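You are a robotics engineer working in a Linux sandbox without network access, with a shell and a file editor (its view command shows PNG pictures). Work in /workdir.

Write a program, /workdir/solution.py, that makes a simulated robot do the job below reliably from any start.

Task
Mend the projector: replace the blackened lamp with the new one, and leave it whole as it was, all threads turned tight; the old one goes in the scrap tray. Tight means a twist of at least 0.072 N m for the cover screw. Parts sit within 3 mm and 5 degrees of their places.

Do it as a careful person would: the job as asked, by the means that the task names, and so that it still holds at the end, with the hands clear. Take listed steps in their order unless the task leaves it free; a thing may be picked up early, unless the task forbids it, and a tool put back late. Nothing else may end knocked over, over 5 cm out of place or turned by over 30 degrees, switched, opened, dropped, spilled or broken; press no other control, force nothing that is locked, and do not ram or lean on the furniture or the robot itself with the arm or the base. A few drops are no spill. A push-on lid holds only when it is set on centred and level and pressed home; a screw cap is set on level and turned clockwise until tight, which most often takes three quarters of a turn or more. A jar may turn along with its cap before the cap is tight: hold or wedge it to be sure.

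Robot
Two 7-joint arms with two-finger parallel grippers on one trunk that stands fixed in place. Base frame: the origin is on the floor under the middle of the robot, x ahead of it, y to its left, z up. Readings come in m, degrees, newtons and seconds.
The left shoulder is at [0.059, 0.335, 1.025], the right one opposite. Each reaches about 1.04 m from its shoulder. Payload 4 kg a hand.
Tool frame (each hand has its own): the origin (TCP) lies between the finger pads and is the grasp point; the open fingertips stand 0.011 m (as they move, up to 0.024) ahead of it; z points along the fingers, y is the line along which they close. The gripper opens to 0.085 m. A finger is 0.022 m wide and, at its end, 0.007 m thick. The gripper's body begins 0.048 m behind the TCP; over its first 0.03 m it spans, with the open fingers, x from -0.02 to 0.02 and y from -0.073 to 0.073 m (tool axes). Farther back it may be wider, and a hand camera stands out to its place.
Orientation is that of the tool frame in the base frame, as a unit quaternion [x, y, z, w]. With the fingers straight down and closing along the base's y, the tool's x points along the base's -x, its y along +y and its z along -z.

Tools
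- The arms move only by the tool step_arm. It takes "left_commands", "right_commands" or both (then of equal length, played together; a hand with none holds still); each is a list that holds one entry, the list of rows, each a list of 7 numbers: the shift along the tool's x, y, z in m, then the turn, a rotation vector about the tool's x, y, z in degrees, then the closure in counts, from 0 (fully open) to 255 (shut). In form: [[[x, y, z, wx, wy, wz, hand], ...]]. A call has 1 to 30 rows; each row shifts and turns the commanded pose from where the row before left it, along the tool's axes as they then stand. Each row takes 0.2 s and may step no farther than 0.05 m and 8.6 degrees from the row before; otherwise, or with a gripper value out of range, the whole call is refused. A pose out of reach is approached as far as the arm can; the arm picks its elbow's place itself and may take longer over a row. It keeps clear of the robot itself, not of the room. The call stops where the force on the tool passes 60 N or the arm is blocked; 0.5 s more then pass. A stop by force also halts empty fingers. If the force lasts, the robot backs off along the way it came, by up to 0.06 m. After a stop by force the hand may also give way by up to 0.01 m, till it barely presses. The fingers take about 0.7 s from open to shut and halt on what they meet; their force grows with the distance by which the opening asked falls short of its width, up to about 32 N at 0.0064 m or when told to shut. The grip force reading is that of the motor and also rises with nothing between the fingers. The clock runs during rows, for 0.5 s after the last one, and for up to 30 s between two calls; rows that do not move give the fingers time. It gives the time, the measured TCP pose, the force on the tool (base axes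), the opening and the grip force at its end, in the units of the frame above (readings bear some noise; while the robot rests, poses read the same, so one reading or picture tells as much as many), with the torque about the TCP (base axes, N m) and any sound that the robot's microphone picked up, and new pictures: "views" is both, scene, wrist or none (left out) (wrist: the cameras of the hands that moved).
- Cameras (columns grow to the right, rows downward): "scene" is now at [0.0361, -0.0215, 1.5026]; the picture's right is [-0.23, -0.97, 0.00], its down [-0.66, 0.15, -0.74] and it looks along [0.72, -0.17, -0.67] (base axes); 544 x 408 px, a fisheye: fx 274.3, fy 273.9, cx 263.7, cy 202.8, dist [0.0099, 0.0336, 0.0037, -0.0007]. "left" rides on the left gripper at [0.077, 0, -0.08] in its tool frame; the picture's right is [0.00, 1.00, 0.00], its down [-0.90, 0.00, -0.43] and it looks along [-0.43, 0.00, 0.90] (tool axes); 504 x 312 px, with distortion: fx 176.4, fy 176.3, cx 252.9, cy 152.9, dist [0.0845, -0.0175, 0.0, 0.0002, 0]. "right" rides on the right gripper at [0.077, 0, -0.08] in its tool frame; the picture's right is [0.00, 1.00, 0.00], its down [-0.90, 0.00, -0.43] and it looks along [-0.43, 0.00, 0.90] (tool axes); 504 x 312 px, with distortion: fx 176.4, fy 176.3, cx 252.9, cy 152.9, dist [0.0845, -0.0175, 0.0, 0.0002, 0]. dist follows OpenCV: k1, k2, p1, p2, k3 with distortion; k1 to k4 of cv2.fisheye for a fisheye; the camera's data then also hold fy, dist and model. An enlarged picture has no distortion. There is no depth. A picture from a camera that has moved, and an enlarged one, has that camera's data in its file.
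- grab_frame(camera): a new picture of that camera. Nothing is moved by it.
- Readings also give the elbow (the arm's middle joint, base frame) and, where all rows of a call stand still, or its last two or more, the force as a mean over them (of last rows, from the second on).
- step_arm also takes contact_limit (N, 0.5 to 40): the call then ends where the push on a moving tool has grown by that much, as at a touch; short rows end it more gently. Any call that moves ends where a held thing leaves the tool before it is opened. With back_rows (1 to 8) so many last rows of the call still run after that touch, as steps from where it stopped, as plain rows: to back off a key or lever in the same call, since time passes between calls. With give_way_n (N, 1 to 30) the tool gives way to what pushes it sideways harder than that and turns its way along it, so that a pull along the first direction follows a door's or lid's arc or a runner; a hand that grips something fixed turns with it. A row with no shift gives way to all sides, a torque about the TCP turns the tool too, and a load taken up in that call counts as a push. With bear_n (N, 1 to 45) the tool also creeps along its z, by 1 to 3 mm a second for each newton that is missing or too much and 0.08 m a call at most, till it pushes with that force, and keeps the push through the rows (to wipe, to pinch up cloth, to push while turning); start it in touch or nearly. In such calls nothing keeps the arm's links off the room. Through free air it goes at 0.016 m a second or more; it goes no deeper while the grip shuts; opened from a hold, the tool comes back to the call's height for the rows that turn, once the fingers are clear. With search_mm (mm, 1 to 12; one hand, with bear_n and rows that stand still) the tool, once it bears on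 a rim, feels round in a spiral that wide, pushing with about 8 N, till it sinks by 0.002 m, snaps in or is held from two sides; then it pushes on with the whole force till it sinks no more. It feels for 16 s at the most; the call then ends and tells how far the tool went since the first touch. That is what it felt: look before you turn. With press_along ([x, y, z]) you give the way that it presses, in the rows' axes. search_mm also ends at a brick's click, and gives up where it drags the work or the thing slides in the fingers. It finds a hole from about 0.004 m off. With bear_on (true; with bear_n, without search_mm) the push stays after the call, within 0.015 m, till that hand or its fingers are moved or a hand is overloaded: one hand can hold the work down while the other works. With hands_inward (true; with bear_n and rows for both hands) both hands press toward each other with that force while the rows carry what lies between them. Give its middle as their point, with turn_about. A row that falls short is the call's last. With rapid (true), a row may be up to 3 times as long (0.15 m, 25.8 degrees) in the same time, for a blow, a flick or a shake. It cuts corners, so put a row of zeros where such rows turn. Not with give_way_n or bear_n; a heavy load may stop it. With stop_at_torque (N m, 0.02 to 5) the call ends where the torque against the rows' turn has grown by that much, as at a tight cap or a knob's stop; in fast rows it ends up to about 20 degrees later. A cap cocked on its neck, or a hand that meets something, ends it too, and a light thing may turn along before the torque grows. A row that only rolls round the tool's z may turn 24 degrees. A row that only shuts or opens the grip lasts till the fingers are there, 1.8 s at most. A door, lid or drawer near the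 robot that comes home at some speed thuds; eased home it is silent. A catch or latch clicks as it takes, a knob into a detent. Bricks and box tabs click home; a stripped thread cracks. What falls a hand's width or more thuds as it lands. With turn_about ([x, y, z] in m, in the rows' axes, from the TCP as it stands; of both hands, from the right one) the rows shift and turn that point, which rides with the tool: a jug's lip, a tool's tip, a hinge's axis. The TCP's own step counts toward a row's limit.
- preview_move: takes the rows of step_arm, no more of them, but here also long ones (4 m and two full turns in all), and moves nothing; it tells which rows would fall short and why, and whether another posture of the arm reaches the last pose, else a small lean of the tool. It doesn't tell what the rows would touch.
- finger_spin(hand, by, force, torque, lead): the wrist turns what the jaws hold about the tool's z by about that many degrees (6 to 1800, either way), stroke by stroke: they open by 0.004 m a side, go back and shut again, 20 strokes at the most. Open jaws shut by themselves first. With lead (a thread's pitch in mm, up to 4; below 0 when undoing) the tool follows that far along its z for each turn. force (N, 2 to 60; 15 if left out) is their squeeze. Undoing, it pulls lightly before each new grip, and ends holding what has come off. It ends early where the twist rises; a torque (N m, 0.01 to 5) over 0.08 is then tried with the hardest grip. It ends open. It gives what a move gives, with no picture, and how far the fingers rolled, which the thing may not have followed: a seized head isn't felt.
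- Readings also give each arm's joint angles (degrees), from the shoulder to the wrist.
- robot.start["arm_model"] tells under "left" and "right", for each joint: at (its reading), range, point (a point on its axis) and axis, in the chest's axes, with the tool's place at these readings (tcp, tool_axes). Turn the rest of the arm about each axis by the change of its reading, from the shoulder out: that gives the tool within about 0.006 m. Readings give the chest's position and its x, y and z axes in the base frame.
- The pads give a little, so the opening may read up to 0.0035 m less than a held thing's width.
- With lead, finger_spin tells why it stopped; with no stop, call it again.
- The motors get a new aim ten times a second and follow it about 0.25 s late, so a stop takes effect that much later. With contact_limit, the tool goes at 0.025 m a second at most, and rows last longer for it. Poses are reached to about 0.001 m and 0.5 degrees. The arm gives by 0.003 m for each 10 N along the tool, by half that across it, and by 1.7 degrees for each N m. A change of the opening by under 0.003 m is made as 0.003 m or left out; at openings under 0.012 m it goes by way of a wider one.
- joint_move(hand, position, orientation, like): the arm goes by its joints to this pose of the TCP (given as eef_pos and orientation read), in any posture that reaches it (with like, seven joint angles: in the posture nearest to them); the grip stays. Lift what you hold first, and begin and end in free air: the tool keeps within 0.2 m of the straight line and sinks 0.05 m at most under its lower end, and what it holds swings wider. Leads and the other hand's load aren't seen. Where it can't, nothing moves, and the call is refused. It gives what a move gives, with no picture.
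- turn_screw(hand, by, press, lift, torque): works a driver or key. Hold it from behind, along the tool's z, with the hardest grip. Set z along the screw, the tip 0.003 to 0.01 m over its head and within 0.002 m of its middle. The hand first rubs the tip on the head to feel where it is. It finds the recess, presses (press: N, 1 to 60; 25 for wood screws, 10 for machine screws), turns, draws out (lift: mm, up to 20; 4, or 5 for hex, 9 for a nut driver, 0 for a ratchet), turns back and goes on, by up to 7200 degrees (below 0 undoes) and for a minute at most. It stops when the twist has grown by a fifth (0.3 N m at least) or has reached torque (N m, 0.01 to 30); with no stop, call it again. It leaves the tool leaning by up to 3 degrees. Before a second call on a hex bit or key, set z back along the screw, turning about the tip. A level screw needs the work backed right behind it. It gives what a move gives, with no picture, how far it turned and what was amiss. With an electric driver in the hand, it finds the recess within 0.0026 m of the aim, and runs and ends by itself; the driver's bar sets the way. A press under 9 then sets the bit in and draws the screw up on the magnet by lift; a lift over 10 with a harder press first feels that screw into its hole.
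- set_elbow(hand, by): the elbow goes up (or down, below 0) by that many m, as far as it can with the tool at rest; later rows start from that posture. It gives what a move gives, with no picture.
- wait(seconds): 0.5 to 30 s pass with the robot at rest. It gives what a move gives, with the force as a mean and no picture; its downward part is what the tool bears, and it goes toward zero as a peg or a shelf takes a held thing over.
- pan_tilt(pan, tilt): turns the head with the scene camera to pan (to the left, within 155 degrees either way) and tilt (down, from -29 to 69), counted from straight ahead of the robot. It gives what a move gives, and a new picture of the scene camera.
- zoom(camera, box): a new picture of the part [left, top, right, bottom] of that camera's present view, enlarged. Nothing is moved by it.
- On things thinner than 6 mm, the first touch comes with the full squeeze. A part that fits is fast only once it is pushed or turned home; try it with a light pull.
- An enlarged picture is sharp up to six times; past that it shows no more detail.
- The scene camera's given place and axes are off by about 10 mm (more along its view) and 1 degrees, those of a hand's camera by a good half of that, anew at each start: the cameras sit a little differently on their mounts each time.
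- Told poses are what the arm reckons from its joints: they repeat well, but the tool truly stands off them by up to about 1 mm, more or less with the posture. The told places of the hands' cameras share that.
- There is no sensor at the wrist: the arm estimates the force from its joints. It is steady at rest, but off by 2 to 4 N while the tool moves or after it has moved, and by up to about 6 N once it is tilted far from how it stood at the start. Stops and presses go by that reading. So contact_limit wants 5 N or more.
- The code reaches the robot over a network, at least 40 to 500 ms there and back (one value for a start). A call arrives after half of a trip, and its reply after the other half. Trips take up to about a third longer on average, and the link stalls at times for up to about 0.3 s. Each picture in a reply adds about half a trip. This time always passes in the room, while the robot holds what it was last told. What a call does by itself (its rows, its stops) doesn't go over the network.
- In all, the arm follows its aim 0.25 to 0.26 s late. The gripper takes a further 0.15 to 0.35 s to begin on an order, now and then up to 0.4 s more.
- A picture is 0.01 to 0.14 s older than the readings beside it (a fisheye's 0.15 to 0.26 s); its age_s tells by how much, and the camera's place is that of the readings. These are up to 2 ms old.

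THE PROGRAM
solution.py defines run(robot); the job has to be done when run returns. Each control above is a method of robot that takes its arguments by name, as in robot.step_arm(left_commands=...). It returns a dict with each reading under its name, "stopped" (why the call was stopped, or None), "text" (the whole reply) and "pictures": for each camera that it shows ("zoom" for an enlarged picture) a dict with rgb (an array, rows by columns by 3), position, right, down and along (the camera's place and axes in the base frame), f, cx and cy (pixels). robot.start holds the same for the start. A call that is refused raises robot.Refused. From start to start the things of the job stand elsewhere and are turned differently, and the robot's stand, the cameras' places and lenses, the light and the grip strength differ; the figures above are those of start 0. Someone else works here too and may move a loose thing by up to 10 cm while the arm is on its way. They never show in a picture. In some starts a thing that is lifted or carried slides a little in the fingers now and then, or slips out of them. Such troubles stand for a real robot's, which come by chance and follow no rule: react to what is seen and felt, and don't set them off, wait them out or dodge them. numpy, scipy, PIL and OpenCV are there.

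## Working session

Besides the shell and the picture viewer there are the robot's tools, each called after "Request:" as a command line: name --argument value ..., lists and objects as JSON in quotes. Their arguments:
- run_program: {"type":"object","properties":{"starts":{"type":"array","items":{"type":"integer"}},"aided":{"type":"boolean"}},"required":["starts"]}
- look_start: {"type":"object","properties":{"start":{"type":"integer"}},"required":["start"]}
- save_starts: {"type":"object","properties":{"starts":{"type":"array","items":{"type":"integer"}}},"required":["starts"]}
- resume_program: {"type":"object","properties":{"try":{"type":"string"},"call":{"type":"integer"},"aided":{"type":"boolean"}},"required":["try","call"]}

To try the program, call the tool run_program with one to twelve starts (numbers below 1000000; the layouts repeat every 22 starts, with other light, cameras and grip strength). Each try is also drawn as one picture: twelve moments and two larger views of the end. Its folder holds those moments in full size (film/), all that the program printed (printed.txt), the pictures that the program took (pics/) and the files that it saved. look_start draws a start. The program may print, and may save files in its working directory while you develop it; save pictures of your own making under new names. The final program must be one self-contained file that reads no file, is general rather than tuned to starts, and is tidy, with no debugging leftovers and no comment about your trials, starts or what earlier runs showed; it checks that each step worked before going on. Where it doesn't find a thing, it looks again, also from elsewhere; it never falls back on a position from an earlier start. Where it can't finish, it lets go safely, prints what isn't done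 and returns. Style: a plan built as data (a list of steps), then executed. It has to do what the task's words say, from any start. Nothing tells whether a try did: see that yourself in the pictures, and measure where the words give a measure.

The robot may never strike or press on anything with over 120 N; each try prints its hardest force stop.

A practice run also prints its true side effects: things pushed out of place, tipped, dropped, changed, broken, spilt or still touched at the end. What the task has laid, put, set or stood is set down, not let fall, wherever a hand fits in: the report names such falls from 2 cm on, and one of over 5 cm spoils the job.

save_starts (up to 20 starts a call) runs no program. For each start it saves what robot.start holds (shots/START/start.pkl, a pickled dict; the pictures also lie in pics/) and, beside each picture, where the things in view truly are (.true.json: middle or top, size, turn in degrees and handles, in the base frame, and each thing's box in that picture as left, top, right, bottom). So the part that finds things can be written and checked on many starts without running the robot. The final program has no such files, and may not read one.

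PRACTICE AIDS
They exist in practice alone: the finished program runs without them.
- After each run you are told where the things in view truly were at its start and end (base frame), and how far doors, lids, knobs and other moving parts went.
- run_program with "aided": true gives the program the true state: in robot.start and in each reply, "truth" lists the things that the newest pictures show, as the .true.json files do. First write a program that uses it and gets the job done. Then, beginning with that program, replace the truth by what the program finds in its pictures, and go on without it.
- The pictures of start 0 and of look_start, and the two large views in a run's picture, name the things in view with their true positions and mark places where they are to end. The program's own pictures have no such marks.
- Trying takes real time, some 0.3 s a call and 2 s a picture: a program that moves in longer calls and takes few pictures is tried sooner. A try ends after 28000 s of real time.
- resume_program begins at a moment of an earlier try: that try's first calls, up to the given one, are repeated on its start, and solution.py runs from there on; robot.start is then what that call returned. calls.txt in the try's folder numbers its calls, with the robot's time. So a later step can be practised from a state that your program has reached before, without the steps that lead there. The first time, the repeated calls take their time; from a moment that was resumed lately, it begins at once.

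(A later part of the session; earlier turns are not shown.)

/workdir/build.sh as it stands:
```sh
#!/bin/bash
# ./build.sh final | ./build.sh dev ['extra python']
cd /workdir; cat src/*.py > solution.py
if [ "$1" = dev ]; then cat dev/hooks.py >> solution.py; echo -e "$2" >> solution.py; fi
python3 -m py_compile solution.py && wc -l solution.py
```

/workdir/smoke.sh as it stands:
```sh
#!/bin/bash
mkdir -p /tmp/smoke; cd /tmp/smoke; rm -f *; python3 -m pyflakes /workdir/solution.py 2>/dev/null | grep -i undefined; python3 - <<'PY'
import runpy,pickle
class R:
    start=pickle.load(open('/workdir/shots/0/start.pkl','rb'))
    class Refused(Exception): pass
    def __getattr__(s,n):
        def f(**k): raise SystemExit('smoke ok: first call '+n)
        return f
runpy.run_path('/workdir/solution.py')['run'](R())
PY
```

```bash
cd /workdir; sed -n 1,300p src/50_job*
```

```text
# ---------------------------------------------------------------------------------------------------- the job

LOOSEN, TIGHTEN = 1, -1  # the way a screw turns, seen from above
# The driver is set on a little short of a screw's slots, and turned into them and on.  A part of that turn is enough
# to free a tight screw, and to take a snug one well past the twist asked for.
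LEAD, PLAY, FULL_TURN, ENOUGH_TURN = 15, 6, 45, 24
IN_THE_RECESS = 0.0027  # the driver's tip is then less than this over the cover
SEATED_HEIGHT = 0.004  # of a screw's head over the cover, as the fingers feel it
STROKE, RISE_PER_STROKE = 270, 0.000525  # with the fingers
UPRIGHT_REACH, LONGEST_SLIDE = 0.665, 0.15  # from a shoulder to a screw; of the projector on the table
# Where a screw or the driver's tip is tried, in millimetres from where its hole was seen, till it goes in.
TRIALS = [0 * X] + [apply(turn(angle * Z), radius * X) for radius, angles in (
    (1.8, (0, 180, 60, 240, 120, 300)), (3.1, range(30, 360, 60))) for angle in angles]
# The driver can only be picked up from the side.  With its tip on a bare spot of the board it is then swivelled in
# the fingers, till it points nearly along them and its bit still shows to the camera.
RESTING_SLANT, WORKING_SLANT, WORKING_SLANTS = 70, -2, (-11.5, 2)
SWIVEL_LEAN = 12  # leaning so, the driver swivels under the downward push alone, and its tip does not skid
STEEPEST_TILT = 73  # of the hand meanwhile: beyond that, its camera would meet the board
TIP_UP = resting(0.047, ALL_ROUND, 112)  # how it is laid down when it has swung too far back
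SWIVEL_SPOTS = MM * np.array([(x, -135, -12) for x in (-175, -125, -75, -25)])


def slant_of(grip):
    """How far the held driver points away from the fingers' direction, towards the hand's camera."""
    return np.degrees(np.arctan2(-grip[0, 2], -grip[2, 2]))


def swivelled(grip, by):
    return turned_about(grip, (fingertips_ahead(BY_HANDLE.width) - PAD_DEPTH) * Z, by * Y)


def standing(grip, point, heading):
    """The pose of a hand whose driver stands upright on the point, with the camera towards the heading."""
    hand = pointing(heading, 0, 180)
    hand = turn(swing_between(hand[:3, :3] @ grip[:3, 2], Z)) @ hand
    return shifted(hand, point - apply(hand, grip[:3, 3]))


def short_of(hand):
    """Where the hand has a clear look at a screw's place, before it goes there."""
    return shifted(hand, 0.03 * (Z - unit(hand[:3, 0] * [1, 1, 0])))


class Job(Bench):
    def __init__(self, robot):
        super().__init__(robot)
        self.slid = np.zeros(3)  # how far the projector has been slid

    def hole_of(self, screw):
        return screw.hole.mouth[:3, 3]

    def nearest_arm(self, point):
        return min(self.arms, key=lambda arm: level_distance(point, arm.shoulder))

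    # The steps of the plan.

    def get_ready(self):
        self.withdraw()
        for arm in self.arms:
            elsewhere = self.lookouts(arm)
            while not arm.calibrate():
                if not elsewhere:
                    raise Trouble(f"the {arm.name} camera does not show its fingers clearly")
                self.go(arm, elsewhere.pop(0))

    def survey(self):
        self.mind_the_leaflet()
        self.search(self.projector)
        self.make_way()
        self.head.calibrate(self.marks(self.projector, False), self.projector.pose)
        self.mind_the_leaflet()
        for part in (self.tray, self.driver, self.new_lamp, self.pegs):
            self.search(part)

    def bring_projector_near(self):
        """A screw can only be turned from straight above: slide the projector if one is too far out for that."""
        def reach(pull):
            return max(level_distance(self.hole_of(screw) + pull, shoulder) for screw in self.screws)

        def option(pull):
            room = min(clearance(self.projector.boxes(shifted(self.projector.pose, share * pull)), obstacles)
                       for share in (0.5, 1))
            return Option(np.linalg.norm(pull) - room if room > 0.004 else np.inf, pose=pull)

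        shoulder = self.nearest_arm(self.pegs.centre).shoulder  # of the arm that gets at the driver
        if reach(0) > UPRIGHT_REACH + 0.012:
            obstacles = np.vstack([self.obstacles(self.projector, *self.fitted), [apply(self.pegs.pose, BOARD[0].box)]])
            pulls = [pull for pull in spots_round(0, LONGEST_SLIDE, 0.01).reshape(-1, 3) if reach(pull) < UPRIGHT_REACH]
            self.slide_projector(cheapest(map(option, pulls), "no room to slide the projector").pose)

    def slide_projector_back(self):
        if np.linalg.norm(self.slid) > 0.035:
            self.slide_projector(-self.slid)

    def stand_ready(self, name):
        """See to it that the part stands upright, where a hand can take it to its seat."""
        part = getattr(self, name)
        for _ in range(4):
            self.find(part)
            upright = is_upright(part.origin if self.holder(part) else part.pose)
            if upright and self.can_carry(part, self.projector, self.seats(part)):
                return
            self.move_to_free_spot(part)
        raise Trouble(f"the {part.name} cannot be stood up within reach")

    def drive_screws(self, way):
        """Turn both screws with the driver, till their slots are seen to have gone round far enough."""
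        lag = 0  # of the bit's blades behind the fingers, if they have the handle by its corners
        for screw in [screw for screw in self.screws if not self.is_driven(screw, way)]:
            for _ in range(4):
                self.drive(self.ready_driver(), screw, way, lag)
                if self.is_driven(screw, way):
                    break
                lag += FULL_TURN - PLAY - way * screw.driven
            else:
                raise Trouble("the driver does not turn the screw")

    def undo_screw(self, number):
        height = 0
        for _ in range(4):
            strokes = max(round((THREAD_LENGTH - height) / RISE_PER_STROKE), 1) + 1
            height, kept_hold = self.spin(self.screws[number], LOOSEN, [STROKE] * strokes)
            if (kept_hold and height > 0.85 * THREAD_LENGTH) or height < -THREAD_LENGTH:
                return
        raise Trouble("the screw does not come up")

    def park_screw(self, number):
        screw = self.screws[number]
        try:
            self.move_screw(screw, screw.peg)
        except HeldFast:
            self.recover()
            self.spin(screw, LOOSEN, [STROKE] * 4)
            raise

    def set_aside(self, name):
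        part = getattr(self, name)
        self.find(part)
        if self.holder(part) or level_distance(part.centre, self.projector.pose[:3, 3]) < 0.05:
            yaws = yaw_of(self.projector.pose) + np.array([0, 30, -30, 60, -60])
            self.carry(part, None, self.free_places(part, part.stances[0], yaws))

    def scrap_old_lamp(self):
        lamp, spots = self.old_lamp, [0 * X, 0.025 * X, -0.025 * X]
        self.find(lamp)
        if not self.is_in_tray(lamp):
            standing = is_upright(lamp.origin if self.holder(lamp) else lamp.pose)
            self.carry(lamp, self.tray, lamp.places(spots, lamp.stances[0 if standing else 1], ALL_ROUND))
        if not self.is_in_tray(lamp):
            raise Trouble("the blackened lamp is not in the tray")

    def fit_part(self, name):
        part = getattr(self, name)
        if part not in self.fitted:
            self.stand_ready(name)
            self.carry(part, self.projector, self.seats(part))

    def run_screw_in(self, number):
        """Put the screw in its hole and spin it in, till it is down and the fingers slip on it."""
        screw = self.screws[number]
        self.move_screw(screw, screw.hole)
        for strokes in (7, 3, 3, 3):
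            height = self.spin(screw, TIGHTEN, [STROKE] * strokes)[0]
            self.check_socket(self.look_into(screw.hole), screw)
            if height < 0.0008:
                before = self.slots_of(screw)
                kept_hold = self.spin(screw, TIGHTEN, [225])[1]
                if kept_hold and abs(wrapped(self.slots_of(screw) - before, 90)) < 12:
                    return
        raise Trouble("the screw does not go down")

    def withdraw(self):
        for arm in self.arms:
            self.rest(arm)
        self.at_work = None

    def put_away(self):
        self.put_driver_back()
        for arm in self.arms:
            if arm.held in self.screws:
                self.move_screw(arm.held, arm.held.peg)
            elif arm.held:
                self.move_to_free_spot(arm.held)

    def empty_hands(self):
        """The last resort: lower what is held over where it came from, and let go."""
        for arm in self.arms:
            if arm.held:
                way_back = apply(arm.held.origin - arm.pose @ arm.grip, arm.held.middle) * [1, 1, 0]
                self.go(arm, arm.drawn_in(shifted(arm.pose, way_back)))
                if arm.touch_down(arm.pose[2, 3] - self.table):
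                    self.let_go(arm)

    # The loose parts.

    def mind_the_leaflet(self):
        """Note where the leaflet stands, if there is one: it is in the way, and it has pictures of the parts."""
        self.leaflet.pose = None
        match = best(self.sight(self.leaflet, next(self.overviews())))
        if match.score > SURE_MATCH:
            self.leaflet.pose = match.pose

    def slide_projector(self, by):
        """Hold it by its screwed-on cover, and move it along the table."""
        arm, hold = self.seize(self.cover, None, [], [self.nearest_arm(self.cover.centre - self.slid)])
        start = arm.pose
        arm.feel_to(shifted(start, by), 0.004, 25)
        moved = (arm.pose - start)[:3, 3] * [1, 1, 0]
        self.slid += moved
        self.note(self.projector, shifted(self.projector.pose, moved))
        arm.release(hold)
        self.confirm(arm, self.projector)
        if distance(moved, by) > 0.01:
            raise Trouble("the projector does not slide")

    def seats(self, part):
        return [turn(yaw * Z) for yaw in ([0] if part is self.cover else ALL_ROUND)]

    def is_in_tray(self, part):
        return part.pose is not None and all(abs(apply(inverse(self.tray.pose), part.centre)) < (0.06, 0.04, 0.04))

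    def move_to_free_spot(self, part):
        """Stand the part on a free spot; if no grip allows that, lay it there so that the next grip will."""
        def upright(place):
            return part.places([[*apply(place, part.middle)[:2], self.table]], part.stances[0], EVERY_WAY)

        places = self.free_places(part, part.stances[0], EVERY_WAY)
        if self.can_carry(part, None, places):
            self.carry(part, None, places)
        else:
            self.carry(part, None, self.halfway_places(part, part.stances[-1], upright))

    def halfway_places(self, part, stance, goals, let_go_in=None):
        """Free places to lay the part, from which a new grip can take it on; goals gives the poses to go on to.
        It may be let go in another stance, from which it topples into the first."""
        change = inverse(stance.pose) @ (let_go_in or stance).pose
        onward = [(self.choose_grasp(part, place, None, goals(place)).cost, place @ change)
                  for place in self.free_places(part, stance, EVERY_WAY)]
        for most in (2, 4, 8, 16):
            places = [place for cost, place in onward if cost < most]
            if self.can_carry(part, None, places):
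                break
        return places

    # The screwdriver.

    def take_driver(self):
        """Pick it up with the arm that works the screws; first move it, or the new lamp, if that grip has no room."""
        def is_handy(pose):
            return self.choose_grasp(driver, pose, None, [pose], [arm]).hold is BY_HANDLE

        driver, arm = self.driver, self.nearest_arm(self.pegs.centre)
        if arm.held is not driver or arm.hold is not BY_HANDLE:
            self.find(driver)
            if not self.holder(driver):
                self.find(self.new_lamp)
                handle = apply(driver.pose, BY_HANDLE.height * Z)
                if self.holder(self.new_lamp) or level_distance(self.new_lamp.centre, handle) < 0.08:
                    self.move_to_free_spot(self.new_lamp)
            if self.holder(driver) or not is_handy(driver.pose):
                self.carry(driver, None, list(filter(is_handy, self.free_places(driver, driver.stances[0], EVERY_WAY))))
            self.take(driver, None, [], [arm])
        if arm.hold is not BY_HANDLE:
            raise Trouble("the screwdriver lies awkwardly")
        return arm

    def ready_driver(self):
        """Get the driver into a hand, pointing along its fingers, and return the arm."""
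        arm = self.take_driver()
        for _ in range(4):
            arm.check_grip()
            if WORKING_SLANTS[0] < slant_of(arm.grip) < WORKING_SLANTS[1]:
                return arm
            self.swivel_driver(arm, WORKING_SLANT)
        raise Trouble("the screwdriver does not swivel in the fingers")

    def swivel_driver(self, arm, slant):
        """Press the driver's tip on the board, and swing the hand about the handle till it has that slant."""
        def hands(spot, heading, veer, count):
            for share in np.linspace(0, 1, count):
                grip = swivelled(arm.grip, share * by)
                hand = standing(grip, spot, heading + share * veer)
                lean = min(-np.sign(by) * SWIVEL_LEAN, STEEPEST_TILT - slant_of(grip))
                yield turned_about(hand, spot, -lean * hand[:3, 1])

        def option(way):
            efforts = (self.effort(arm, hand, arm.hold.width, obstacles, rise=0.02) for hand in hands(*way, 3))
            return Option(sum(efforts) + abs(way[2]) / 40, arm, way)

        by, obstacles = slant - slant_of(arm.grip), self.obstacles()
        ways = product(apply(self.pegs.pose, SWIVEL_SPOTS), ALL_ROUND, (0, 40, -40, 80, -80))
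        way = cheapest(map(option, ways), "no room to swivel the screwdriver").pose
        course = list(hands(*way, 5 * int(abs(by) / 15) + 6))
        self.go(arm, shifted(course[0], 0.02 * Z))
        arm.check_grip()
        if abs(slant_of(arm.grip) + by - slant) > 6:
            return
        force = arm.lift + 0.6 * arm.squeeze
```

```bash
cd /workdir; sed -n 301,600p src/50_job*; cat src/60_plan*
```

```text
        if not arm.touch_down(0.045):
            raise Trouble("the screwdriver's tip does not meet the board")
        arm.play(arm.still() * 4, **arm.pressing(force - arm.lift))
        for first in range(0, len(course) - 1, 5):
            sunk = (arm.pose - course[first])[2, 3] * Z
            arm.play(arm.rows(shifted(hand, sunk) for hand in course[first + 1:first + 6]),
                     **arm.pressing(force - arm.lift))
        arm.grip = swivelled(arm.grip, by)
        arm.move(shifted(arm.pose, 0.03 * Z))

    def driver_is_back(self):
        driver = self.driver
        self.find(driver)
        return driver.home is None or (
            not self.holder(driver) and distance(driver.centre, apply(driver.home, driver.middle)) < 0.025
            and angle_between(driver.pose[:3, 2], driver.home[:3, 2]) < 18)

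    def put_driver_back(self):
        """Lay it where it was found; if it has swung in the fingers, one end may have to touch down first."""
        driver, home = self.driver, self.driver.home
        for _ in range(5):
            if self.driver_is_back():
                return
            arm, shaft = self.holder(driver), apply(home, 0.03 * Z)
            places = [turned_about(home, shaft, tilt * unit(np.cross(home[:3, 2], Z))) for tilt in (0, 6, -6, 12, 18)]
            if arm:
                arm.check_grip()
            if self.can_carry(driver, None, places):
                self.carry(driver, None, places)
            elif arm and arm.hold is BY_HANDLE and slant_of(arm.grip) < RESTING_SLANT - 8:
                self.swivel_driver(arm, RESTING_SLANT)
            else:
                let_go_in = TIP_UP if arm and slant_of(arm.grip) > 105 else None
                self.carry(driver, None, self.halfway_places(driver, driver.stances[0], lambda _: places, let_go_in))
        raise Trouble("the screwdriver does not get back to its place")

    def find_tip(self, arm, screw, heading):
        """Rest the tip on the cover beside the screw to feel its height, and look exactly where it is.
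        Tells whether it shows."""
        spot = apply(self.projector.pose, screw.hole.offset[:3, 3] * [1, 0.1, 1])
        arm.move(standing(arm.grip, spot + 0.008 * Z, heading))
        if not arm.touch_down(0.02, 5):
            raise Trouble("the screwdriver's tip does not meet the cover")
        pose = arm.pose @ arm.grip
        pose[2, 3] = spot[2]
        match = self.see(arm, BIT, pose, reach=0.005)
        arm.grip = inverse(arm.pose) @ (match.pose if match.score > FAIR_MATCH else pose)
        arm.move(shifted(arm.pose, 0.01 * Z))
        return match.score > FAIR_MATCH

    def find_recess(self, arm, mouth):
        """Lower the tip on the screw over that mouth, till it sinks in.  Returns the options that keep it pressed."""
        for trial in TRIALS[:1] + TRIALS:
            for height in (0.011, 0.008, 0.006):
                arm.move(arm.bringing(mouth + MM * trial + height * Z))
            pressing = arm.pressing(10)
            arm.feel_to(arm.bringing(mouth + MM * trial - 0.002 * Z), MM, 5)
            arm.play(arm.still() * 3, **pressing)
            if (arm.pose @ arm.grip)[2, 3] - mouth[2] < IN_THE_RECESS:
                return pressing
            arm.move(shifted(arm.pose, 0.01 * Z))
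        raise Trouble("the screwdriver's tip does not find the recess")

    def drive(self, arm, screw, way, lag):
        """Set the upright driver into the screw, and turn it."""
        def plan():
            easiest = arm.bearing_to(self.hole_of(screw)) - angle / 2
            heading = easiest + wrapped(yaw_of(self.projector.pose) + screw.slots + way * (lag - LEAD) - easiest, 90)
            return Option(0, arm, standing(arm.grip, self.hole_of(screw) + 0.025 * Z, heading))

        angle = way * (LEAD + FULL_TURN) - screw.driven
        hand = self.approach(self.projector, plan, lambda option: option.pose).pose
        arm.check_grip()
        if not self.find_tip(arm, screw, bearing(hand[:3, 0])) and slant_of(arm.grip) < -6:
            self.swivel_driver(arm, 0)
            raise Trouble("the screwdriver's handle hides its tip")
        pressing = self.find_recess(arm, self.hole_of(screw))
        tip = apply(arm.pose, arm.grip[:3, 3])
        arm.play(arm.rows(arc(arm.pose, tip, angle, 2.5)), **pressing)
        arm.play(arm.rows(arc(arm.pose, tip, -way * 5, 2.5)))
        arm.feel_to(shifted(arm.pose, 0.012 * Z), 0.002, 30)
        arm.move(shifted(arm.pose, 0.02 * Z))

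    # The screws.

    def see(self, arm, shapes, pose, turns=(0,), reach=0.003):
        """The match for something as small as a screw's head, within reach of the pose."""
        slack = freedom((1, 1, 0), (0, 0, 4 if len(turns) > 1 else 0))
        return locate(arm.look(pose[:3, 3], 0.01), shapes, [pose @ turn(angle * Z) for angle in turns], reach,
                      lambda _: slack)

    def look_into(self, socket):
        """Take a hand's camera straight over the socket, and return the arm."""
        def plan():
            return self.viewpoint(socket.thing, socket.thing.pose, socket.mouth[:3, 3], *FROM_ABOVE)

        return self.approach(socket.thing, plan, lambda option: option.pose).arm

    def check_socket(self, arm, screw):
        """Look whether the screw stands upright in its socket, and exactly where."""
        match = self.see(arm, HEAD_TOP, screw.pose)
        if match.score < CLEAR_MATCH:
            screw.lost_at, screw.socket, screw.pose = screw.centre, None, None
            raise Trouble("the screw is not in its hole")
        screw.pose = match.pose

    def find_screw(self, screw):
        """A screw that has got lost may have dropped into one of its sockets, or anywhere round about."""
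        for socket in (screw.hole, screw.peg):
            if screw.pose is None and not self.holder(screw):
                if level_distance(socket.mouth[:3, 3], screw.lost_at) < 0.03:
                    match = self.see(self.look_into(socket), HEAD_TOP, socket.thing.pose @ socket.places[0])
                    if match.score > CLEAR_MATCH:
                        screw.socket, screw.pose = socket, match.pose
        if screw.pose is None and not self.holder(screw):
            self.search(screw)

    def take_screw(self, screw, anchor, places):
        """Pinch the screw by its head, unless it is in a hand already, and return the arm."""
        def plan():
            return cheapest([self.choose_grasp(screw, screw.pose, anchor, places)],
                            "no hand can take the screw to its place")

        if self.holder(screw):
            return self.holder(screw)
        socket = screw.socket
        _, arm, grasp, _ = self.approach(socket.thing if socket else screw, plan, lambda at: short_of(at.pose))
        if socket:
            expected = screw.centre
            self.check_socket(arm, screw)
            grasp = shifted(grasp, screw.centre - expected)
        # The height is felt: beside the screw, or on its head where a peg is too narrow for the open fingers.
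        felt = HEAD_HEIGHT if socket is screw.peg else -SHANK_LENGTH * (not socket and is_upright(screw.pose))
        arm.open_to(BY_HEAD.opening * (felt <= 0))
        arm.move(shifted(grasp, 0.015 * Z))
        arm.settle(shifted(grasp, 0.009 * Z))
        if not arm.touch_down(0.025) or not arm.is_at(shifted(grasp, felt * Z), 0.003, 3):
            raise Trouble("the fingertips do not come down at the screw")
        higher = (arm.pose - grasp)[2, 3] - felt
        if felt > 0:
            arm.move(shifted(arm.pose, 0.003 * Z))
            arm.open_to(BY_HEAD.opening + 0.002)
        if felt:
            arm.settle(shifted(grasp, (higher + 0.4 * MM) * Z))
        arm.open_to(0)
        if not 0.006 < arm.opening < BY_HEAD.opening - 0.002:
            if not socket and screw.clarity < SURE_MATCH:
                self.false_screws.append(screw.pose)
            raise Trouble("the fingers did not get the screw")
        grasp, grip = arm.pose, screw.grip_in(arm.pose, shifted(screw.pose, higher * Z))
        if socket is screw.hole:
            self.note_table(self.table + higher)
        arm.held, arm.hold, arm.grip = screw, BY_HEAD, shifted(grip, -grip[1, 3] * Y)
        screw.origin, screw.pose, screw.socket = screw.pose, None, None
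        if arm.feel_to(shifted(grasp, 0.012 * (Z + screw.origin[:3, 2] * [1, 1, 0])), 0.002, 8):
            arm.held, screw.pose, screw.socket = None, screw.origin, socket
            arm.feel_to(grasp)
            raise HeldFast("the screw is still held fast")
        return arm

    def let_screw_go(self, arm):
        """Open the fingers, and draw back to where the camera sees the place."""
        hand, screw = arm.pose, arm.give_up()
        arm.open_to(BY_HEAD.opening + 0.002)
        arm.feel_to(shifted(hand, 0.01 * Z), 0.002)
        arm.move(short_of(hand))
        arm.open_to(FULL_OPENING)
        return screw

    def insert_screw(self, arm, socket):
        """Lower the held screw into the socket; where it meets the rim, try a little to the side."""
        def plan():
            return cheapest([self.choose_place(arm, arm.held, BY_HEAD, arm.grip, socket.thing, socket.places)],
                            "no way to bring the screw to its place")

        place = self.approach(socket.thing, plan, lambda option: short_of(option.pose @ inverse(arm.grip))).pose
        mouth = self.see(arm, MOUTH, socket.mouth)
        if mouth.score > SURE_MATCH:
            place = shifted(place, (mouth.pose - socket.mouth)[:3, 3])
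        hand = shifted(place @ inverse(arm.grip), (0.009 - socket.rise) * Z)
        arm.move(shifted(hand, 0.006 * Z))
        for trial in TRIALS:
            arm.settle(shifted(hand, MM * apply(turn(bearing(hand[:3, 0]) * Z), trial)))
            arm.touch_down(0.018)
            if arm.height_over(place) + socket.rise < 0.0044:
                break
            arm.move(shifted(arm.pose, 0.004 * Z))
        else:
            raise Trouble("the screw does not go into its hole")
        self.let_screw_go(arm).socket = socket
        self.confirm(arm, socket.thing)

    def lay_screw(self, screw):
        """Lay the screw down anew, so that the next grip can stand it in its peg."""
        goals = [self.pegs.pose @ place for place in screw.peg.places]
        on_its_head = screw.is_round(screw.origin if self.holder(screw) else screw.pose)
        places = self.halfway_places(screw, screw.ON_ITS_SIDE, lambda _: goals, screw.TOPPLING if on_its_head else None)
        if not self.can_carry(screw, None, places):
            places = self.free_places(screw, screw.ON_ITS_HEAD if on_its_head else screw.ON_ITS_SIDE, EVERY_WAY)
        arm = self.take_screw(screw, None, places)
        place = cheapest([self.choose_place(arm, screw, BY_HEAD, arm.grip, None, places)], "no place for the screw")
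        self.go(arm, shifted(place.pose @ inverse(arm.grip), 0.025 * Z))
        if not arm.touch_down(0.05):
            self.bad_spots.append(place.pose[:3, 3])
            raise Trouble("the screw does not rest on the table")
        self.let_screw_go(arm)

    def move_screw(self, screw, goal):
        """Bring the screw into the goal socket.  One that has fallen over is first stood in its peg."""
        for _ in range(6):
            self.find_screw(screw)
            if screw.socket is goal:
                return
            socket = goal if is_upright(screw.origin if self.holder(screw) else screw.pose) else screw.peg
            if screw.socket or self.can_carry(screw, socket.thing, socket.places):
                arm = self.take_screw(screw, socket.thing, socket.places)
                self.insert_screw(arm, socket)
                self.check_socket(self.at_work, screw)
            else:
                self.lay_screw(screw)
        raise Trouble("the screw cannot be stood up")

    def slots_of(self, screw):
        """Look into the screw's head, and return the bearing of its slots."""
        match = self.see(self.look_into(screw.hole), CROSS, screw.hole.mouth, range(0, 90, 6))
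        if match.score < CLEAR_MATCH:
            raise Trouble("the slots of the screw cannot be made out")
        return yaw_of(inverse(self.projector.pose) @ match.pose)

    def is_driven(self, screw, way):
        """Look how far the screw has been turned since the fingers last spun it, and tell whether that is enough."""
        if way * screw.driven < ENOUGH_TURN:
            before, screw.slots = screw.slots, self.slots_of(screw)
            if before is not None:
                screw.driven += way * (wrapped(way * (screw.slots - before) - 30, 90) + 30)
        return way * screw.driven >= ENOUGH_TURN

    def spin(self, screw, way, strokes):
        """Turn the screw with the fingertips.  Returns its height over its seat, and whether they kept hold of it."""
        def plan():
            hole, options = self.hole_of(screw), []
            for arm, tilt in product(self.arms, np.arange(0, 12, 0.5)):
                hand = pointing(arm.bearing_to(hole), tilt, 180)
                hand = shifted(hand, hole - fingertips_ahead(0) * hand[:3, 2])
                options.append(Option(arm.strain(hand) + arm.strain(shifted(hand, 0.012 * Z)) + 5 * tilt, arm, hand))
            return cheapest(options, "no hand reaches the screw")

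        def feel(pose):
            """The height at which the shut fingertips touch something near the pose."""
            arm.open_to(0)
            arm.move(shifted(pose, 0.013 * Z))
            if not arm.touch_down(0.025):
                raise Trouble("the cover is not where it was seen")
            touched = arm.pose[2, 3]
            arm.move(shifted(pose, 0.013 * Z))
            return touched

        _, arm, hand, _ = self.approach(self.projector, plan, lambda at: at.arm.drawn_in(shifted(at.pose, 0.035 * Z)))
        top = feel(shifted(hand, 0.021 * unit(apply(self.projector.pose, COVER_TOP * Z) - self.hole_of(screw))))
        if abs(top - hand[2, 3]) > 0.003:
            raise Trouble("the cover is not at the height where it was seen")
        arm.move(shifted(hand, 0.013 * Z))
        screw.slots, screw.driven = None, 0
        over_cover = 0.0009 - 0.005 * np.hypot(*hand[:2, 2])
        grasp = shifted(hand, (top + over_cover - hand[2, 3]) * Z) @ turn(way * STROKE / 2 * Z)
        arm.open_to(0.017)
        arm.roll_to(grasp, way)
        arm.feel_to(shifted(grasp, MM * Z), 0.002)
        arm.settle(grasp)
        for angle in strokes:
            arm.open_to(0)
            if arm.opening > 0.003:
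                arm.roll_to(grasp @ turn(-way * angle * Z), -way)
            kept_hold = arm.opening > 0.003
            arm.open_to(0.017)
            arm.roll_to(grasp, way)
            if not kept_hold:
                break
        arm.move(shifted(grasp, 0.012 * Z))
        arm.roll_to(hand, -way)
        height = feel(hand) - top - SEATED_HEIGHT
        arm.move(arm.drawn_in(shifted(hand, 0.035 * Z)))
        arm.open_to(FULL_OPENING)
        return height, kept_hold


# ---------------------------------------------------------------------------------------------------- the plan

Step = namedtuple("Step", "task action arguments")
ATTEMPTS = 6

PLAN = [
    Step("set up the hand cameras", Job.get_ready, ()),
    Step("find the projector, the scrap tray, the screwdriver, the new lamp and the pegs", Job.survey, ()),
    Step("slide the projector within reach", Job.bring_projector_near, ()),
    Step("stand the new lamp within reach", Job.stand_ready, ("new_lamp",)),
    Step("break the cover screws loose", Job.drive_screws, (LOOSEN,)),
    Step("lay the screwdriver down", Job.put_driver_back, ()),
    Step("undo the first screw", Job.undo_screw, (0,)),
    Step("stand the first screw in its peg", Job.park_screw, (0,)),
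    Step("undo the second screw", Job.undo_screw, (1,)),
    Step("stand the second screw in its peg", Job.park_screw, (1,)),
    Step("take the cover off", Job.set_aside, ("cover",)),
    Step("take the heat shield off", Job.set_aside, ("shield",)),
    Step("put the blackened lamp in the scrap tray", Job.scrap_old_lamp, ()),
    Step("fit the new lamp", Job.fit_part, ("new_lamp",)),
    Step("put the heat shield back", Job.fit_part, ("shield",)),
    Step("put the cover back", Job.fit_part, ("cover",)),
    Step("put the first screw back and run it in", Job.run_screw_in, (0,)),
    Step("put the second screw back and run it in", Job.run_screw_in, (1,)),
    Step("tighten the cover screws", Job.drive_screws, (TIGHTEN,)),
    Step("put the screwdriver back", Job.put_driver_back, ()),
    Step("slide the projector back to its place", Job.slide_projector_back, ()),
    Step("take the hands clear", Job.withdraw, ()),
]

RETREAT = [
    Step("lift the hands", Job.recover, ()),
    Step("put away what is held", Job.put_away, ()),
    Step("empty the hands", Job.empty_hands, ()),
    Step("take the hands clear", Job.withdraw, ()),
]


def perform(job, step, refused):
    """Carry the step out, beginning it anew after a mishap, and tell whether it got done."""
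    trouble = None
    for _ in range(ATTEMPTS):
        try:
            if trouble:
                job.recover()
            step.action(job, *step.arguments)
            return True
        except (Trouble, refused) as mishap:
            trouble = mishap
    print(f"Could not {step.task}: {trouble}.")
    return False


def run(robot):
    job = Job(robot)
    for number, step in enumerate(PLAN):
        if not perform(job, step, robot.Refused):
            for measure in RETREAT:
                perform(job, measure, robot.Refused)
            print("Not done: " + "; ".join(left.task for left in PLAN[number:-1]) + ".")
            return
    print("The projector is mended.")
```

```bash
cd /workdir; cat dev/hooks.py; cat lg.sh resume.sh
```

```text
# ======== DEV HOOKS
import builtins, time, os, traceback
from PIL import Image
np.set_printoptions(precision=4,suppress=True,linewidth=200)
T0=time.time(); STATE={'t':0,'truth':{},'n':0,'calls':0,'last':{}}
def log(*a):
    with open('log.txt','a') as f: builtins.print('%5.0f c%d'%(STATE['t'],STATE['calls']),*a,file=f)
def print(*a): builtins.print(*[str(x)[:110] for x in a]); log(*a)
class Proxy:
    def __init__(s,r): s.r=r; s.start=r.start; s.Refused=r.Refused
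    def __getattr__(s,n):
        f=getattr(s.r,n)
        def g(**k):
            try: r=f(**k)
            except s.Refused as e: log('    REFUSED',n,str(e)[:150]); raise
            STATE['calls']+=1; STATE['t']=r.get('t',STATE['t'])
            if 't' in r and 'left_eef_pos' in r: STATE['last']=r
            if r.get('truth'):
                STATE['truth']={}
                for t in r['truth']:
                    if 'centre' in t: STATE['truth'].setdefault(t['name'],[]).append(t)
            if n=='step_arm':
                h='left' if 'left_commands' in k else 'right'
                ex=' | '.join(l for l in r['text'].split('\n') if not l.startswith(('left_','right_','t:','chest','head','right joints','left joints','stopped')))
                o={a:b for a,b in k.items() if 'commands' not in a and a!='press_along'}
                if VERBOSE or STATE.get('more',0)>0 or r['stopped'] or ex.strip() or 'bear_n' in k:
                    log('   ',h,len(k[h+'_commands'][0]),o,r[h+'_eef_pos'],'F',r[h+'_contact_force'],'T',r[h+'_ft_torque'][2],'w',r[h+'_gripper_width'],'g',r[h+'_grip_force'],'j',[round(a) for a in r[h+'_joint angles']],(r['stopped'] or '')[:70],ex[:200])
            if n=='step_arm': STATE['more']=2 if 'bear_n' in k and len(k[h+'_commands'][0])>10 else STATE.get('more',0)-1
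            if n=='joint_move': log('    JOINT_MOVE',r[k['hand']+'_joint angles'])
            if n=='set_elbow': log('    ELBOW',STATE['j'][k['hand']],r[k['hand']+'_joint angles'],r['stopped'])
            if 'left_joint angles' in r: STATE['j']={h:r[h+'_joint angles'] for h in('left','right')}
            if n=='preview_move': log('    preview',r['text'][:120])
            if n=='zoom': STATE['pic']=r['pictures']['zoom']
            return r
        return g
VERBOSE=False
TN={'projector':('projector',(-.0595,0,.0028)),'new lamp':('lamp',(0,0,.0285)),'blackened lamp':('blackened lamp',(0,0,.0285)),'scrap tray':('scrap tray',(0,0,.0125)),'screwdriver':('stubby screwdriver',(-.0028,0,.0477)),'heat shield':('heat shield',(0,0,.033)),'cover':('lamp cover',(0,0,.0358))}
def versus(part,pose):
    if pose is not None and part.name=='pair of pegs' and 'projector board' in STATE['truth']:
        b=STATE['truth']['projector board'][0]; return 'err %s yaw %.1f/%s'%(((pose[:3,3]-apply(frame([*b['centre'][:2],.76])@turn(b['yaw']*Z),[.0722,.085,0]))*1000).round(1),yaw_of(pose),b['yaw'])
    if pose is not None and part.name=='cover screw':
        c=apply(pose,-.00175*Z); return 'tilt %.0f axis %.0f true %s'%(angle_between(pose[:3,2],Z),bearing(pose[:3,2]),[(((c-t['centre'])*1000).round(1).tolist(),t['yaw'],t['tilt']) for t in STATE['truth'].get('cover screw',[]) if t['tilt']>10 or distance(t['centre'],c)<.02])
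    if pose is None or part.name not in TN: return ''
    n,c=TN[part.name]; t=STATE['truth'].get(n)
    if not t: return 'no truth'
    t=t[0]; return 'err %s yaw %.1f/%s tilt %.1f/%s'%(((apply(pose,c)-t['centre'])*1000).round(1),wrapped(yaw_of(pose)),t['yaw'],angle_between(pose[:3,2],Z),t['tilt'])
def keep(view,shapes,pose,tag):
    im=view.raw.copy(); STATE['n']+=1
    if pose is not None:
        for t,_,px,n in outline(view,shapes,pose,5):
            for u in px:
                if abs(u)<3000: cv2.circle(im,(int(round(u.real)),int(round(u.imag))),0,(0,255,0),-1)
    n='v%03d_%s'%(STATE['n'],tag.replace(' ','')); Image.fromarray(im).save(n+'.jpg',quality=90)
    import pickle; pickle.dump(dict(pic=view.pic,hand=view.hand,camera=view.camera,pose=pose,truth=STATE['truth']),open(n+'.pkl','wb')); return n[:4]
_vi=View.__init__
def vi(s,p,h,m): _vi(s,p,h,m); s.raw=p['rgb']; s.pic=p; STATE['view']=s
View.__init__=vi
_loc=locate
def locate(view,shapes,*a):
    m=_loc(view,shapes,*a); STATE['loc']=(view,shapes,m); STATE['locs']=(STATE.get('locs',[])+[STATE['loc']])[-4:]; return m
_fit=fit
def fit(views,*a,**k):
    m=_fit(views,*a,**k); STATE.setdefault('fits',[]).append(m.score); return m
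def wrap(cls,name,after=None,before=None):
    f=getattr(cls,name)
    def g(s,*a,**k):
        if before: before(s,*a)
        r=f(s,*a,**k)
        if after: after(s,r,*a)
        return r
    setattr(cls,name,g)
def a_ex(s,m,arm,part,guess,*a,**k):
    v,sh,_=[l for l in STATE['locs'] if l[2] is m][0]; log('  examine',arm.name,part.name,keep(v,sh,m.pose,part.name),'score %.2f'%m.score,m.pose[:3,3],'d %.2f'%distance(v.eye,m.pose[:3,3]),versus(part,m.pose))
wrap(Bench,'examine',a_ex)
def b_cg(arm): STATE['grip']=arm.grip; STATE['fits']=[]
def a_cg(arm,r):
    v=STATE['view']; D=inverse(STATE['grip'])@arm.grip; p=arm.held
    log('  grip',p.name,keep(v,p.shapes,v.hand@arm.grip,'grip'),'sc %.2f'%max(STATE['fits']),'moved',((arm.grip-STATE['grip'])[:3,3]*1000).round(1),'turn',turn_of(arm.grip@inverse(STATE['grip'])).round(1),'w',arm.opening,'new',versus(p,v.hand@arm.grip))
wrap(Arm,'check_grip',a_cg,b_cg)
wrap(Head,'calibrate',lambda s,r,sh,p:log('  head',keep(STATE['view'],[],None,'head'),(s.mount[:3,3]*1000).round(1),turn_of(s.mount).round(2),'%.2f'%STATE['fits'][-1]))
wrap(Bench,'check_seat',lambda s,r,arm,part:log('  seat',part.name,keep(STATE['view'],part.shapes,part.pose,'seat'),np.round(STATE['fits'][-3:],2),versus(part,part.pose)))
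wrap(Job,'swivel_driver',lambda s,r,arm,sl:log('  swivelled',arm.name,'slant %.1f'%slant_of(arm.grip),'tip',arm.grip[:3,3],'handle',apply(arm.grip,.0775*Z),'w',arm.opening,'g',arm.squeeze))
wrap(Job,'is_driven',lambda s,r,screw,way:log('  DRIVEN',s.screws.index(screw),'%.0f'%screw.driven))
wrap(Job,'ready_driver',lambda s,arm:log('  ready slant %.1f'%slant_of(arm.grip)))
wrap(Arm,'calibrate',lambda s,r:log('  mount',s.name,((inverse(CAMERA_MOUNT)@s.mount)[:3,3]*1000).round(1),turn_of(inverse(CAMERA_MOUNT)@s.mount).round(2),'%.2f'%STATE['fits'][-1]))
_si=sightings
def sightings(views,part,*a):
    t=time.time(); r=_si(views,part,*a); log('  sightings',part.name,'%.1fs'%(time.time()-t),keep(views[-1],part.shapes,r[0].pose if r else None,'wide'),[(round(m.score,2),apply(m.pose,part.middle).round(3).tolist()) for m in r[:3]],versus(part,r[0].pose) if r else ''); return r
def hand(arm,p): return '%s %s tilt %.0f posture %s'%(arm.name,p[:3,3],angle_between(p[:3,2],-Z),np.round(arm.posture(p),3))
_ap=Bench.approach
def ap(s,thing,plan,look):
    def p():
        o=plan(); log('  plan',thing.name,'cost %.1f'%o.cost,hand(o.arm,o.pose if not o.arm.held else o.pose@inverse(o.arm.grip))); return o
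    return _ap(s,thing,p,look)
Bench.approach=ap
wrap(Bench,'take',lambda s,arm,part,*a:log('  taken',part.name,'w',arm.opening,'g',STATE['last'][arm.name+'_grip_force'],'j',STATE['last'][arm.name+'_joint angles']))
wrap(Bench,'free_places',lambda s,r,part,*a:log('  spots',keep(STATE['view'],[],None,'spots'),len(r),list(dict.fromkeys(tuple(apply(p,part.middle)[:2].round(2).tolist()) for p in r))))
wrap(Bench,'push_home',lambda s,r,arm,home,p:log('  home',((arm.pose@arm.grip-home)[:3,3]*1000).round(1)),lambda s,arm,home,p:log('  touched',((arm.pose@arm.grip-home)[:3,3]*1000).round(1),hand(arm,arm.pose)))
def tscrew(job,screw):
    h=job.hole_of(screw); return [(t['yaw'],t['tilt'],t['foot_top_z'][1],((np.array(t['centre'])-h)[:2]*1000).round(1).tolist()) for t in STATE['truth'].get('cover screw',[]) if distance(t['centre'][:2],h[:2])<.02]
def a_sl(s,r,screw):
    v,sh,m=STATE['loc']; log('  slots',s.screws.index(screw),keep(v,sh,m.pose,'slots'),'score %.2f'%m.score,'bearing %.1f'%((r+yaw_of(s.projector.pose))%90),'off',((m.pose[:2,3]-s.hole_of(screw)[:2])*1000).round(1),'true',[t[0]%90 for t in tscrew(s,screw)],tscrew(s,screw))
wrap(Job,'slots_of',a_sl)
wrap(Job,'spin',lambda s,r,screw,way,st:log('  spin',s.screws.index(screw),way,len(st),'height %.1f hold %s'%(r[0]*1000,r[1])))
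def tscrews(at): return [(((np.array(t['centre'])-at)*1000).round(1).tolist(),t['yaw'],t['tilt']) for t in STATE['truth'].get('cover screw',[]) if distance(t['centre'],at)<.03]
def a_sh(s,m,arm,shapes,pose,*a):
    if shapes is CROSS: return
    v,sh,_=STATE['loc']; tag='head' if shapes is HEAD_TOP else 'bit' if shapes is BIT else 'cross' if shapes is CROSS else 'mouth'; log('  '+tag,keep(v,sh,m.pose,tag),'score %.2f'%m.score,'off',((m.pose-pose)[:3,3]*1000).round(1),'true',tscrews(apply(m.pose,-.00175*Z)))
wrap(Job,'see',a_sh)
wrap(Bench,'note_table',None,lambda s,h:log('  table %.4f was %.4f'%(h,s.table)))
wrap(Job,'take_screw',lambda s,arm,*a:log('  pinched w',arm.opening,'g',STATE['last'][arm.name+'_grip_force'],hand(arm,arm.pose)))
_td=Arm.touch_down
def td(arm,*a):
    r=_td(arm,*a); j=STATE['job']
    if isinstance(arm.held,Screw):
        P=arm.pose@arm.grip; log('  screw at',[((P-k.mouth)[:3,3]*1000).round(1).tolist() for k in(arm.held.hole,arm.held.peg) if distance(P[:3,3],k.mouth[:3,3])<.03],'tilt %.1f'%angle_between(P[:3,2],Z))
    return r
Arm.touch_down=td
import pickle,base64,zlib
PARTS=['projector','leaflet','tray','driver','new_lamp','old_lamp','shield','cover','pegs']
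class Pk(pickle.Pickler):
    def persistent_id(s,o):
        j=STATE['job']
        if o is j.arms[0].robot: return 'robot'
        for n in PARTS:
            if o is getattr(j,n): return n
        for i,a in enumerate(j.arms):
            if o is a: return 'arm%d'%i
        for n in list(globals()):
            if n.startswith('BY_') and o is globals()[n]: return n
        for i,c in enumerate(j.screws):
            for k,v in(('',c),('.hole',c.hole),('.peg',c.peg)):
                if o is v: return 'screws[%d]%s'%(i,k)
def snapshot(job,name):
    import io
    d=dict(job={k:v for k,v in vars(job).items() if k not in PARTS+['arms','parts','screws','head']},head=job.head.mount,screws=[{k:v for k,v in vars(s).items() if k in('socket','slots','driven','seated','pose','origin','lost_at')} for s in job.screws],
      arms=[{k:({a:b for a,b in v.items() if a!='rgb'} if k=='lens' else v) for k,v in vars(a).items() if k!='chain'} for a in job.arms],
      parts={n:{k:v for k,v in vars(getattr(job,n)).items() if k in('pose','origin','lost_at','give','home')} for n in PARTS},calls=STATE['calls'],v=1)
    f=io.BytesIO(); Pk(f).dump(d); open('snap_%s_c%d.pkl'%(name,STATE['calls']),'wb').write(f.getvalue())
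def restore(job,blob):
    import io
    class U(pickle.Unpickler):
        def persistent_load(s,n): return job.arms[0].robot if n=='robot' else job.arms[int(n[3])] if n.startswith('arm') else globals()[n] if n.startswith('BY_') else eval('job.'+n,dict(job=job))
    d=U(io.BytesIO(blob)).load(); vars(job).update(d['job']); job.head.mount=d['head']
    for s,v in zip(job.screws,d['screws']): vars(s).update(v)
    for a,v in zip(job.arms,d['arms']): vars(a).update(v)
    for n,v in d['parts'].items(): vars(getattr(job,n)).update(v)
    STATE['calls']=d['calls']
    for c in job.screws:
        if c.socket: c.pose=c.socket.thing.pose@c.socket.places[0]
        elif c.pose is None and not job.holder(c) and d.get('v',0)<1 and globals().get('LOST_IN'): c.lost_at=getattr(c,LOST_IN).mouth[:3,3]
MODEL={'arm_model': {'left': {'at': [-12.52, 21.29, -35.29, 82.82, 12.2, 79.58, 156.92], 'range': [[-175.0, 175.0], [-126.0, 126.0], [-175.0, 175.0], [2.0, 145.0], [-175.0, 175.0], [-117.0, 117.0], [-175.0, 175.0]], 'point': [[0.06, 0.33, -0.1284], [0.0588, 0.3352, 0.0], [0.132, 0.358, 0.196], [0.2043, 0.3688, 0.3934], [0.3908, 0.2824, 0.3577], [0.4866, 0.2414, 0.3389], [0.4869, 0.2407, 0.1715]], 'axis': [[0.0, 0.0, -1.0], [-0.2168, 0.9762, 0.0], [0.3544, 0.0787, 0.9318], [0.3486, 0.9135, -0.2098], [0.9052, -0.3862, -0.1775], [0.3921, 0.9199, -0.0019], [0.0024, -0.003, -1.0]], 'slides': [False, False, False, False, False, False, False], 'tcp': [0.4873, 0.2403, 0.0294], 'tool_axes': [[-1.0, 0.0001, -0.0024], [0.0001, 1.0, -0.0031], [0.0024, -0.003, -1.0]]}, 'right': {'at': [1.68, 16.34, -32.42, 79.4, 8.65, 86.79, 146.54], 'range': [[-175.0, 175.0], [-126.0, 126.0], [-175.0, 175.0], [2.0, 145.0], [-175.0, 175.0], [-117.0, 117.0], [-175.0, 175.0]], 'point': [[0.06, -0.33, -0.1284], [0.0602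, -0.3354, 0.0], [0.1195, -0.34, 0.2019], [0.1752, -0.333, 0.4047], [0.3452, -0.2127, 0.3938], [0.4333, -0.1542, 0.3878], [0.433, -0.154, 0.2203]], 'axis': [[0.0, 0.0, 1.0], [-0.0293, 0.9996, 0.0], [-0.2811, -0.0082, -0.9596], [-0.5389, 0.8287, 0.1508], [-0.8322, -0.5516, 0.0569], [-0.5524, 0.8336, 0.0006], [0.001, 0.0, 1.0]], 'slides': [False, False, False, False, False, False, False], 'tcp': [0.4329, -0.154, 0.0783], 'tool_axes': [[-1.0, -0.0014, 0.001], [-0.0014, 1.0, 0.0], [-0.001, 0.0, -1.0]]}}}
RESUME=None; EXPERIMENT=None
_ji=Job.__init__
def ji(s,robot):
    if RESUME:
        r=robot.pan_tilt(pan=0,tilt=45); r.update(MODEL); r['pictures'].update(left=None,right=None); robot.start=r
    _ji(s,robot); STATE['job']=s
    if RESUME:
        restore(s,zlib.decompress(base64.b64decode(RESUME))); STATE['calls']+=1
        for a in s.arms: a.read(r)
Job.__init__=ji
_run=run
def run(robot):
    global PLAN
    def mk(i,st):
        def act(job,*a):
            log('STEP',i,st.task,'real %.0f'%(time.time()-T0)); snapshot(job,'%02d'%i)
            try: getattr(job,st.action.__name__)(*a)
            except (Trouble,robot.Refused) as e: log('TROUBLE',e,[f.name for f in traceback.extract_tb(e.__traceback__) if f.name!='g'][1:]); snapshot(job,'trouble'); raise
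        return st._replace(action=act)
    PLAN=[mk(i,s) for i,s in enumerate(PLAN) if KEEP(i)]
    try:
        _run(Proxy(robot))
        if EXPERIMENT: EXPERIMENT(STATE['job'])
    except Exception as e: log(traceback.format_exc()); builtins.print('CRASH',repr(e)[:100])
    import resource; log('END real %.0f rss %.0f'%(time.time()-T0,resource.getrusage(resource.RUSAGE_SELF).ru_maxrss/1024))
KEEP=lambda i:True
_sp=specks
def specks(view,size):
    r=_sp(view,size); raw=view.raw; view.raw=raw.copy()
    for m,p in r:
        if m: cv2.circle(view.raw,(int(p.real),int(p.imag)),size+3,(0,255,0)); cv2.putText(view.raw,'%.2f'%m,(int(p.real)+size+3,int(p.imag)),0,.4,(255,255,0))
    tr=[view.project(t['centre']) for t in STATE['truth'].get('cover screw',[]) if t['tilt']>10]
    log('  specks',keep(view,[],None,'specks'),size,[round(float(m),2) for m,p in sorted(r,key=lambda x:-x[0])[:5]],'true',[[round(float(m),2) for m,p in r if abs(p-t)<size] for t in tr if view.shows(t)]); return r

_pl=Arm.play
def pl(arm,rows,**o):
    r=_pl(arm,rows,**o); j=STATE['job']
    if arm.held is j.driver and (o or STATE.get('o')):
        tip=apply(arm.pose,arm.grip[:3,3]); hs=[j.hole_of(c)+HEAD_HEIGHT*Z for c in j.screws]; h=min(hs,key=lambda h:distance(h,tip))
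        if distance(h,tip)<.006: log('      tip',((tip-h)*1000).round(1),'heading %.0f'%bearing(arm.pose[:3,0]))
    STATE['o']=o
    return r
Arm.play=pl
#!/bin/bash
# lg.sh RUN START FROMPATTERN [grep -v pattern] [head]
sed -n "/$3/,\$p" /workdir/runs/$1_start$2/log.txt | grep -Ev "${4:-sightings}" | sed -E 's/ stopped in row ([0-9]+) \((left|right) hand\): the force on the tool.*/ TOUCH \1/; s/  +/ /g' | cut -c1-${W:-190} | head -${5:-60}
#!/bin/bash
# resume.sh SNAPFILE 'extra python' : dev build that restores the snapshot
cd /workdir; b=$(python3 -c "import zlib,base64,sys;print(base64.b64encode(zlib.compress(open('$1','rb').read())).decode())")
n=$(basename $1 | sed -E 's/snap_0?([0-9]+)_.*/\1/'); case $n in snap*) n=99;; esac
./build.sh dev "RESUME='$b'\nKEEP=lambda i:i>=$n\n$2"
```

```bash
cd /workdir; cp -r src src_old_072; ./build.sh dev; ./smoke.sh; free -m; df -h . | tail -1
```

```text
2325 solution.py
               total        used        free      shared  buff/cache   available
Mem:            3984         429        3242          13         589        3554
Swap:              0           0           0
/dev/vda        252G   16G   66G  19% /smoke ok: first call step_arm
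```

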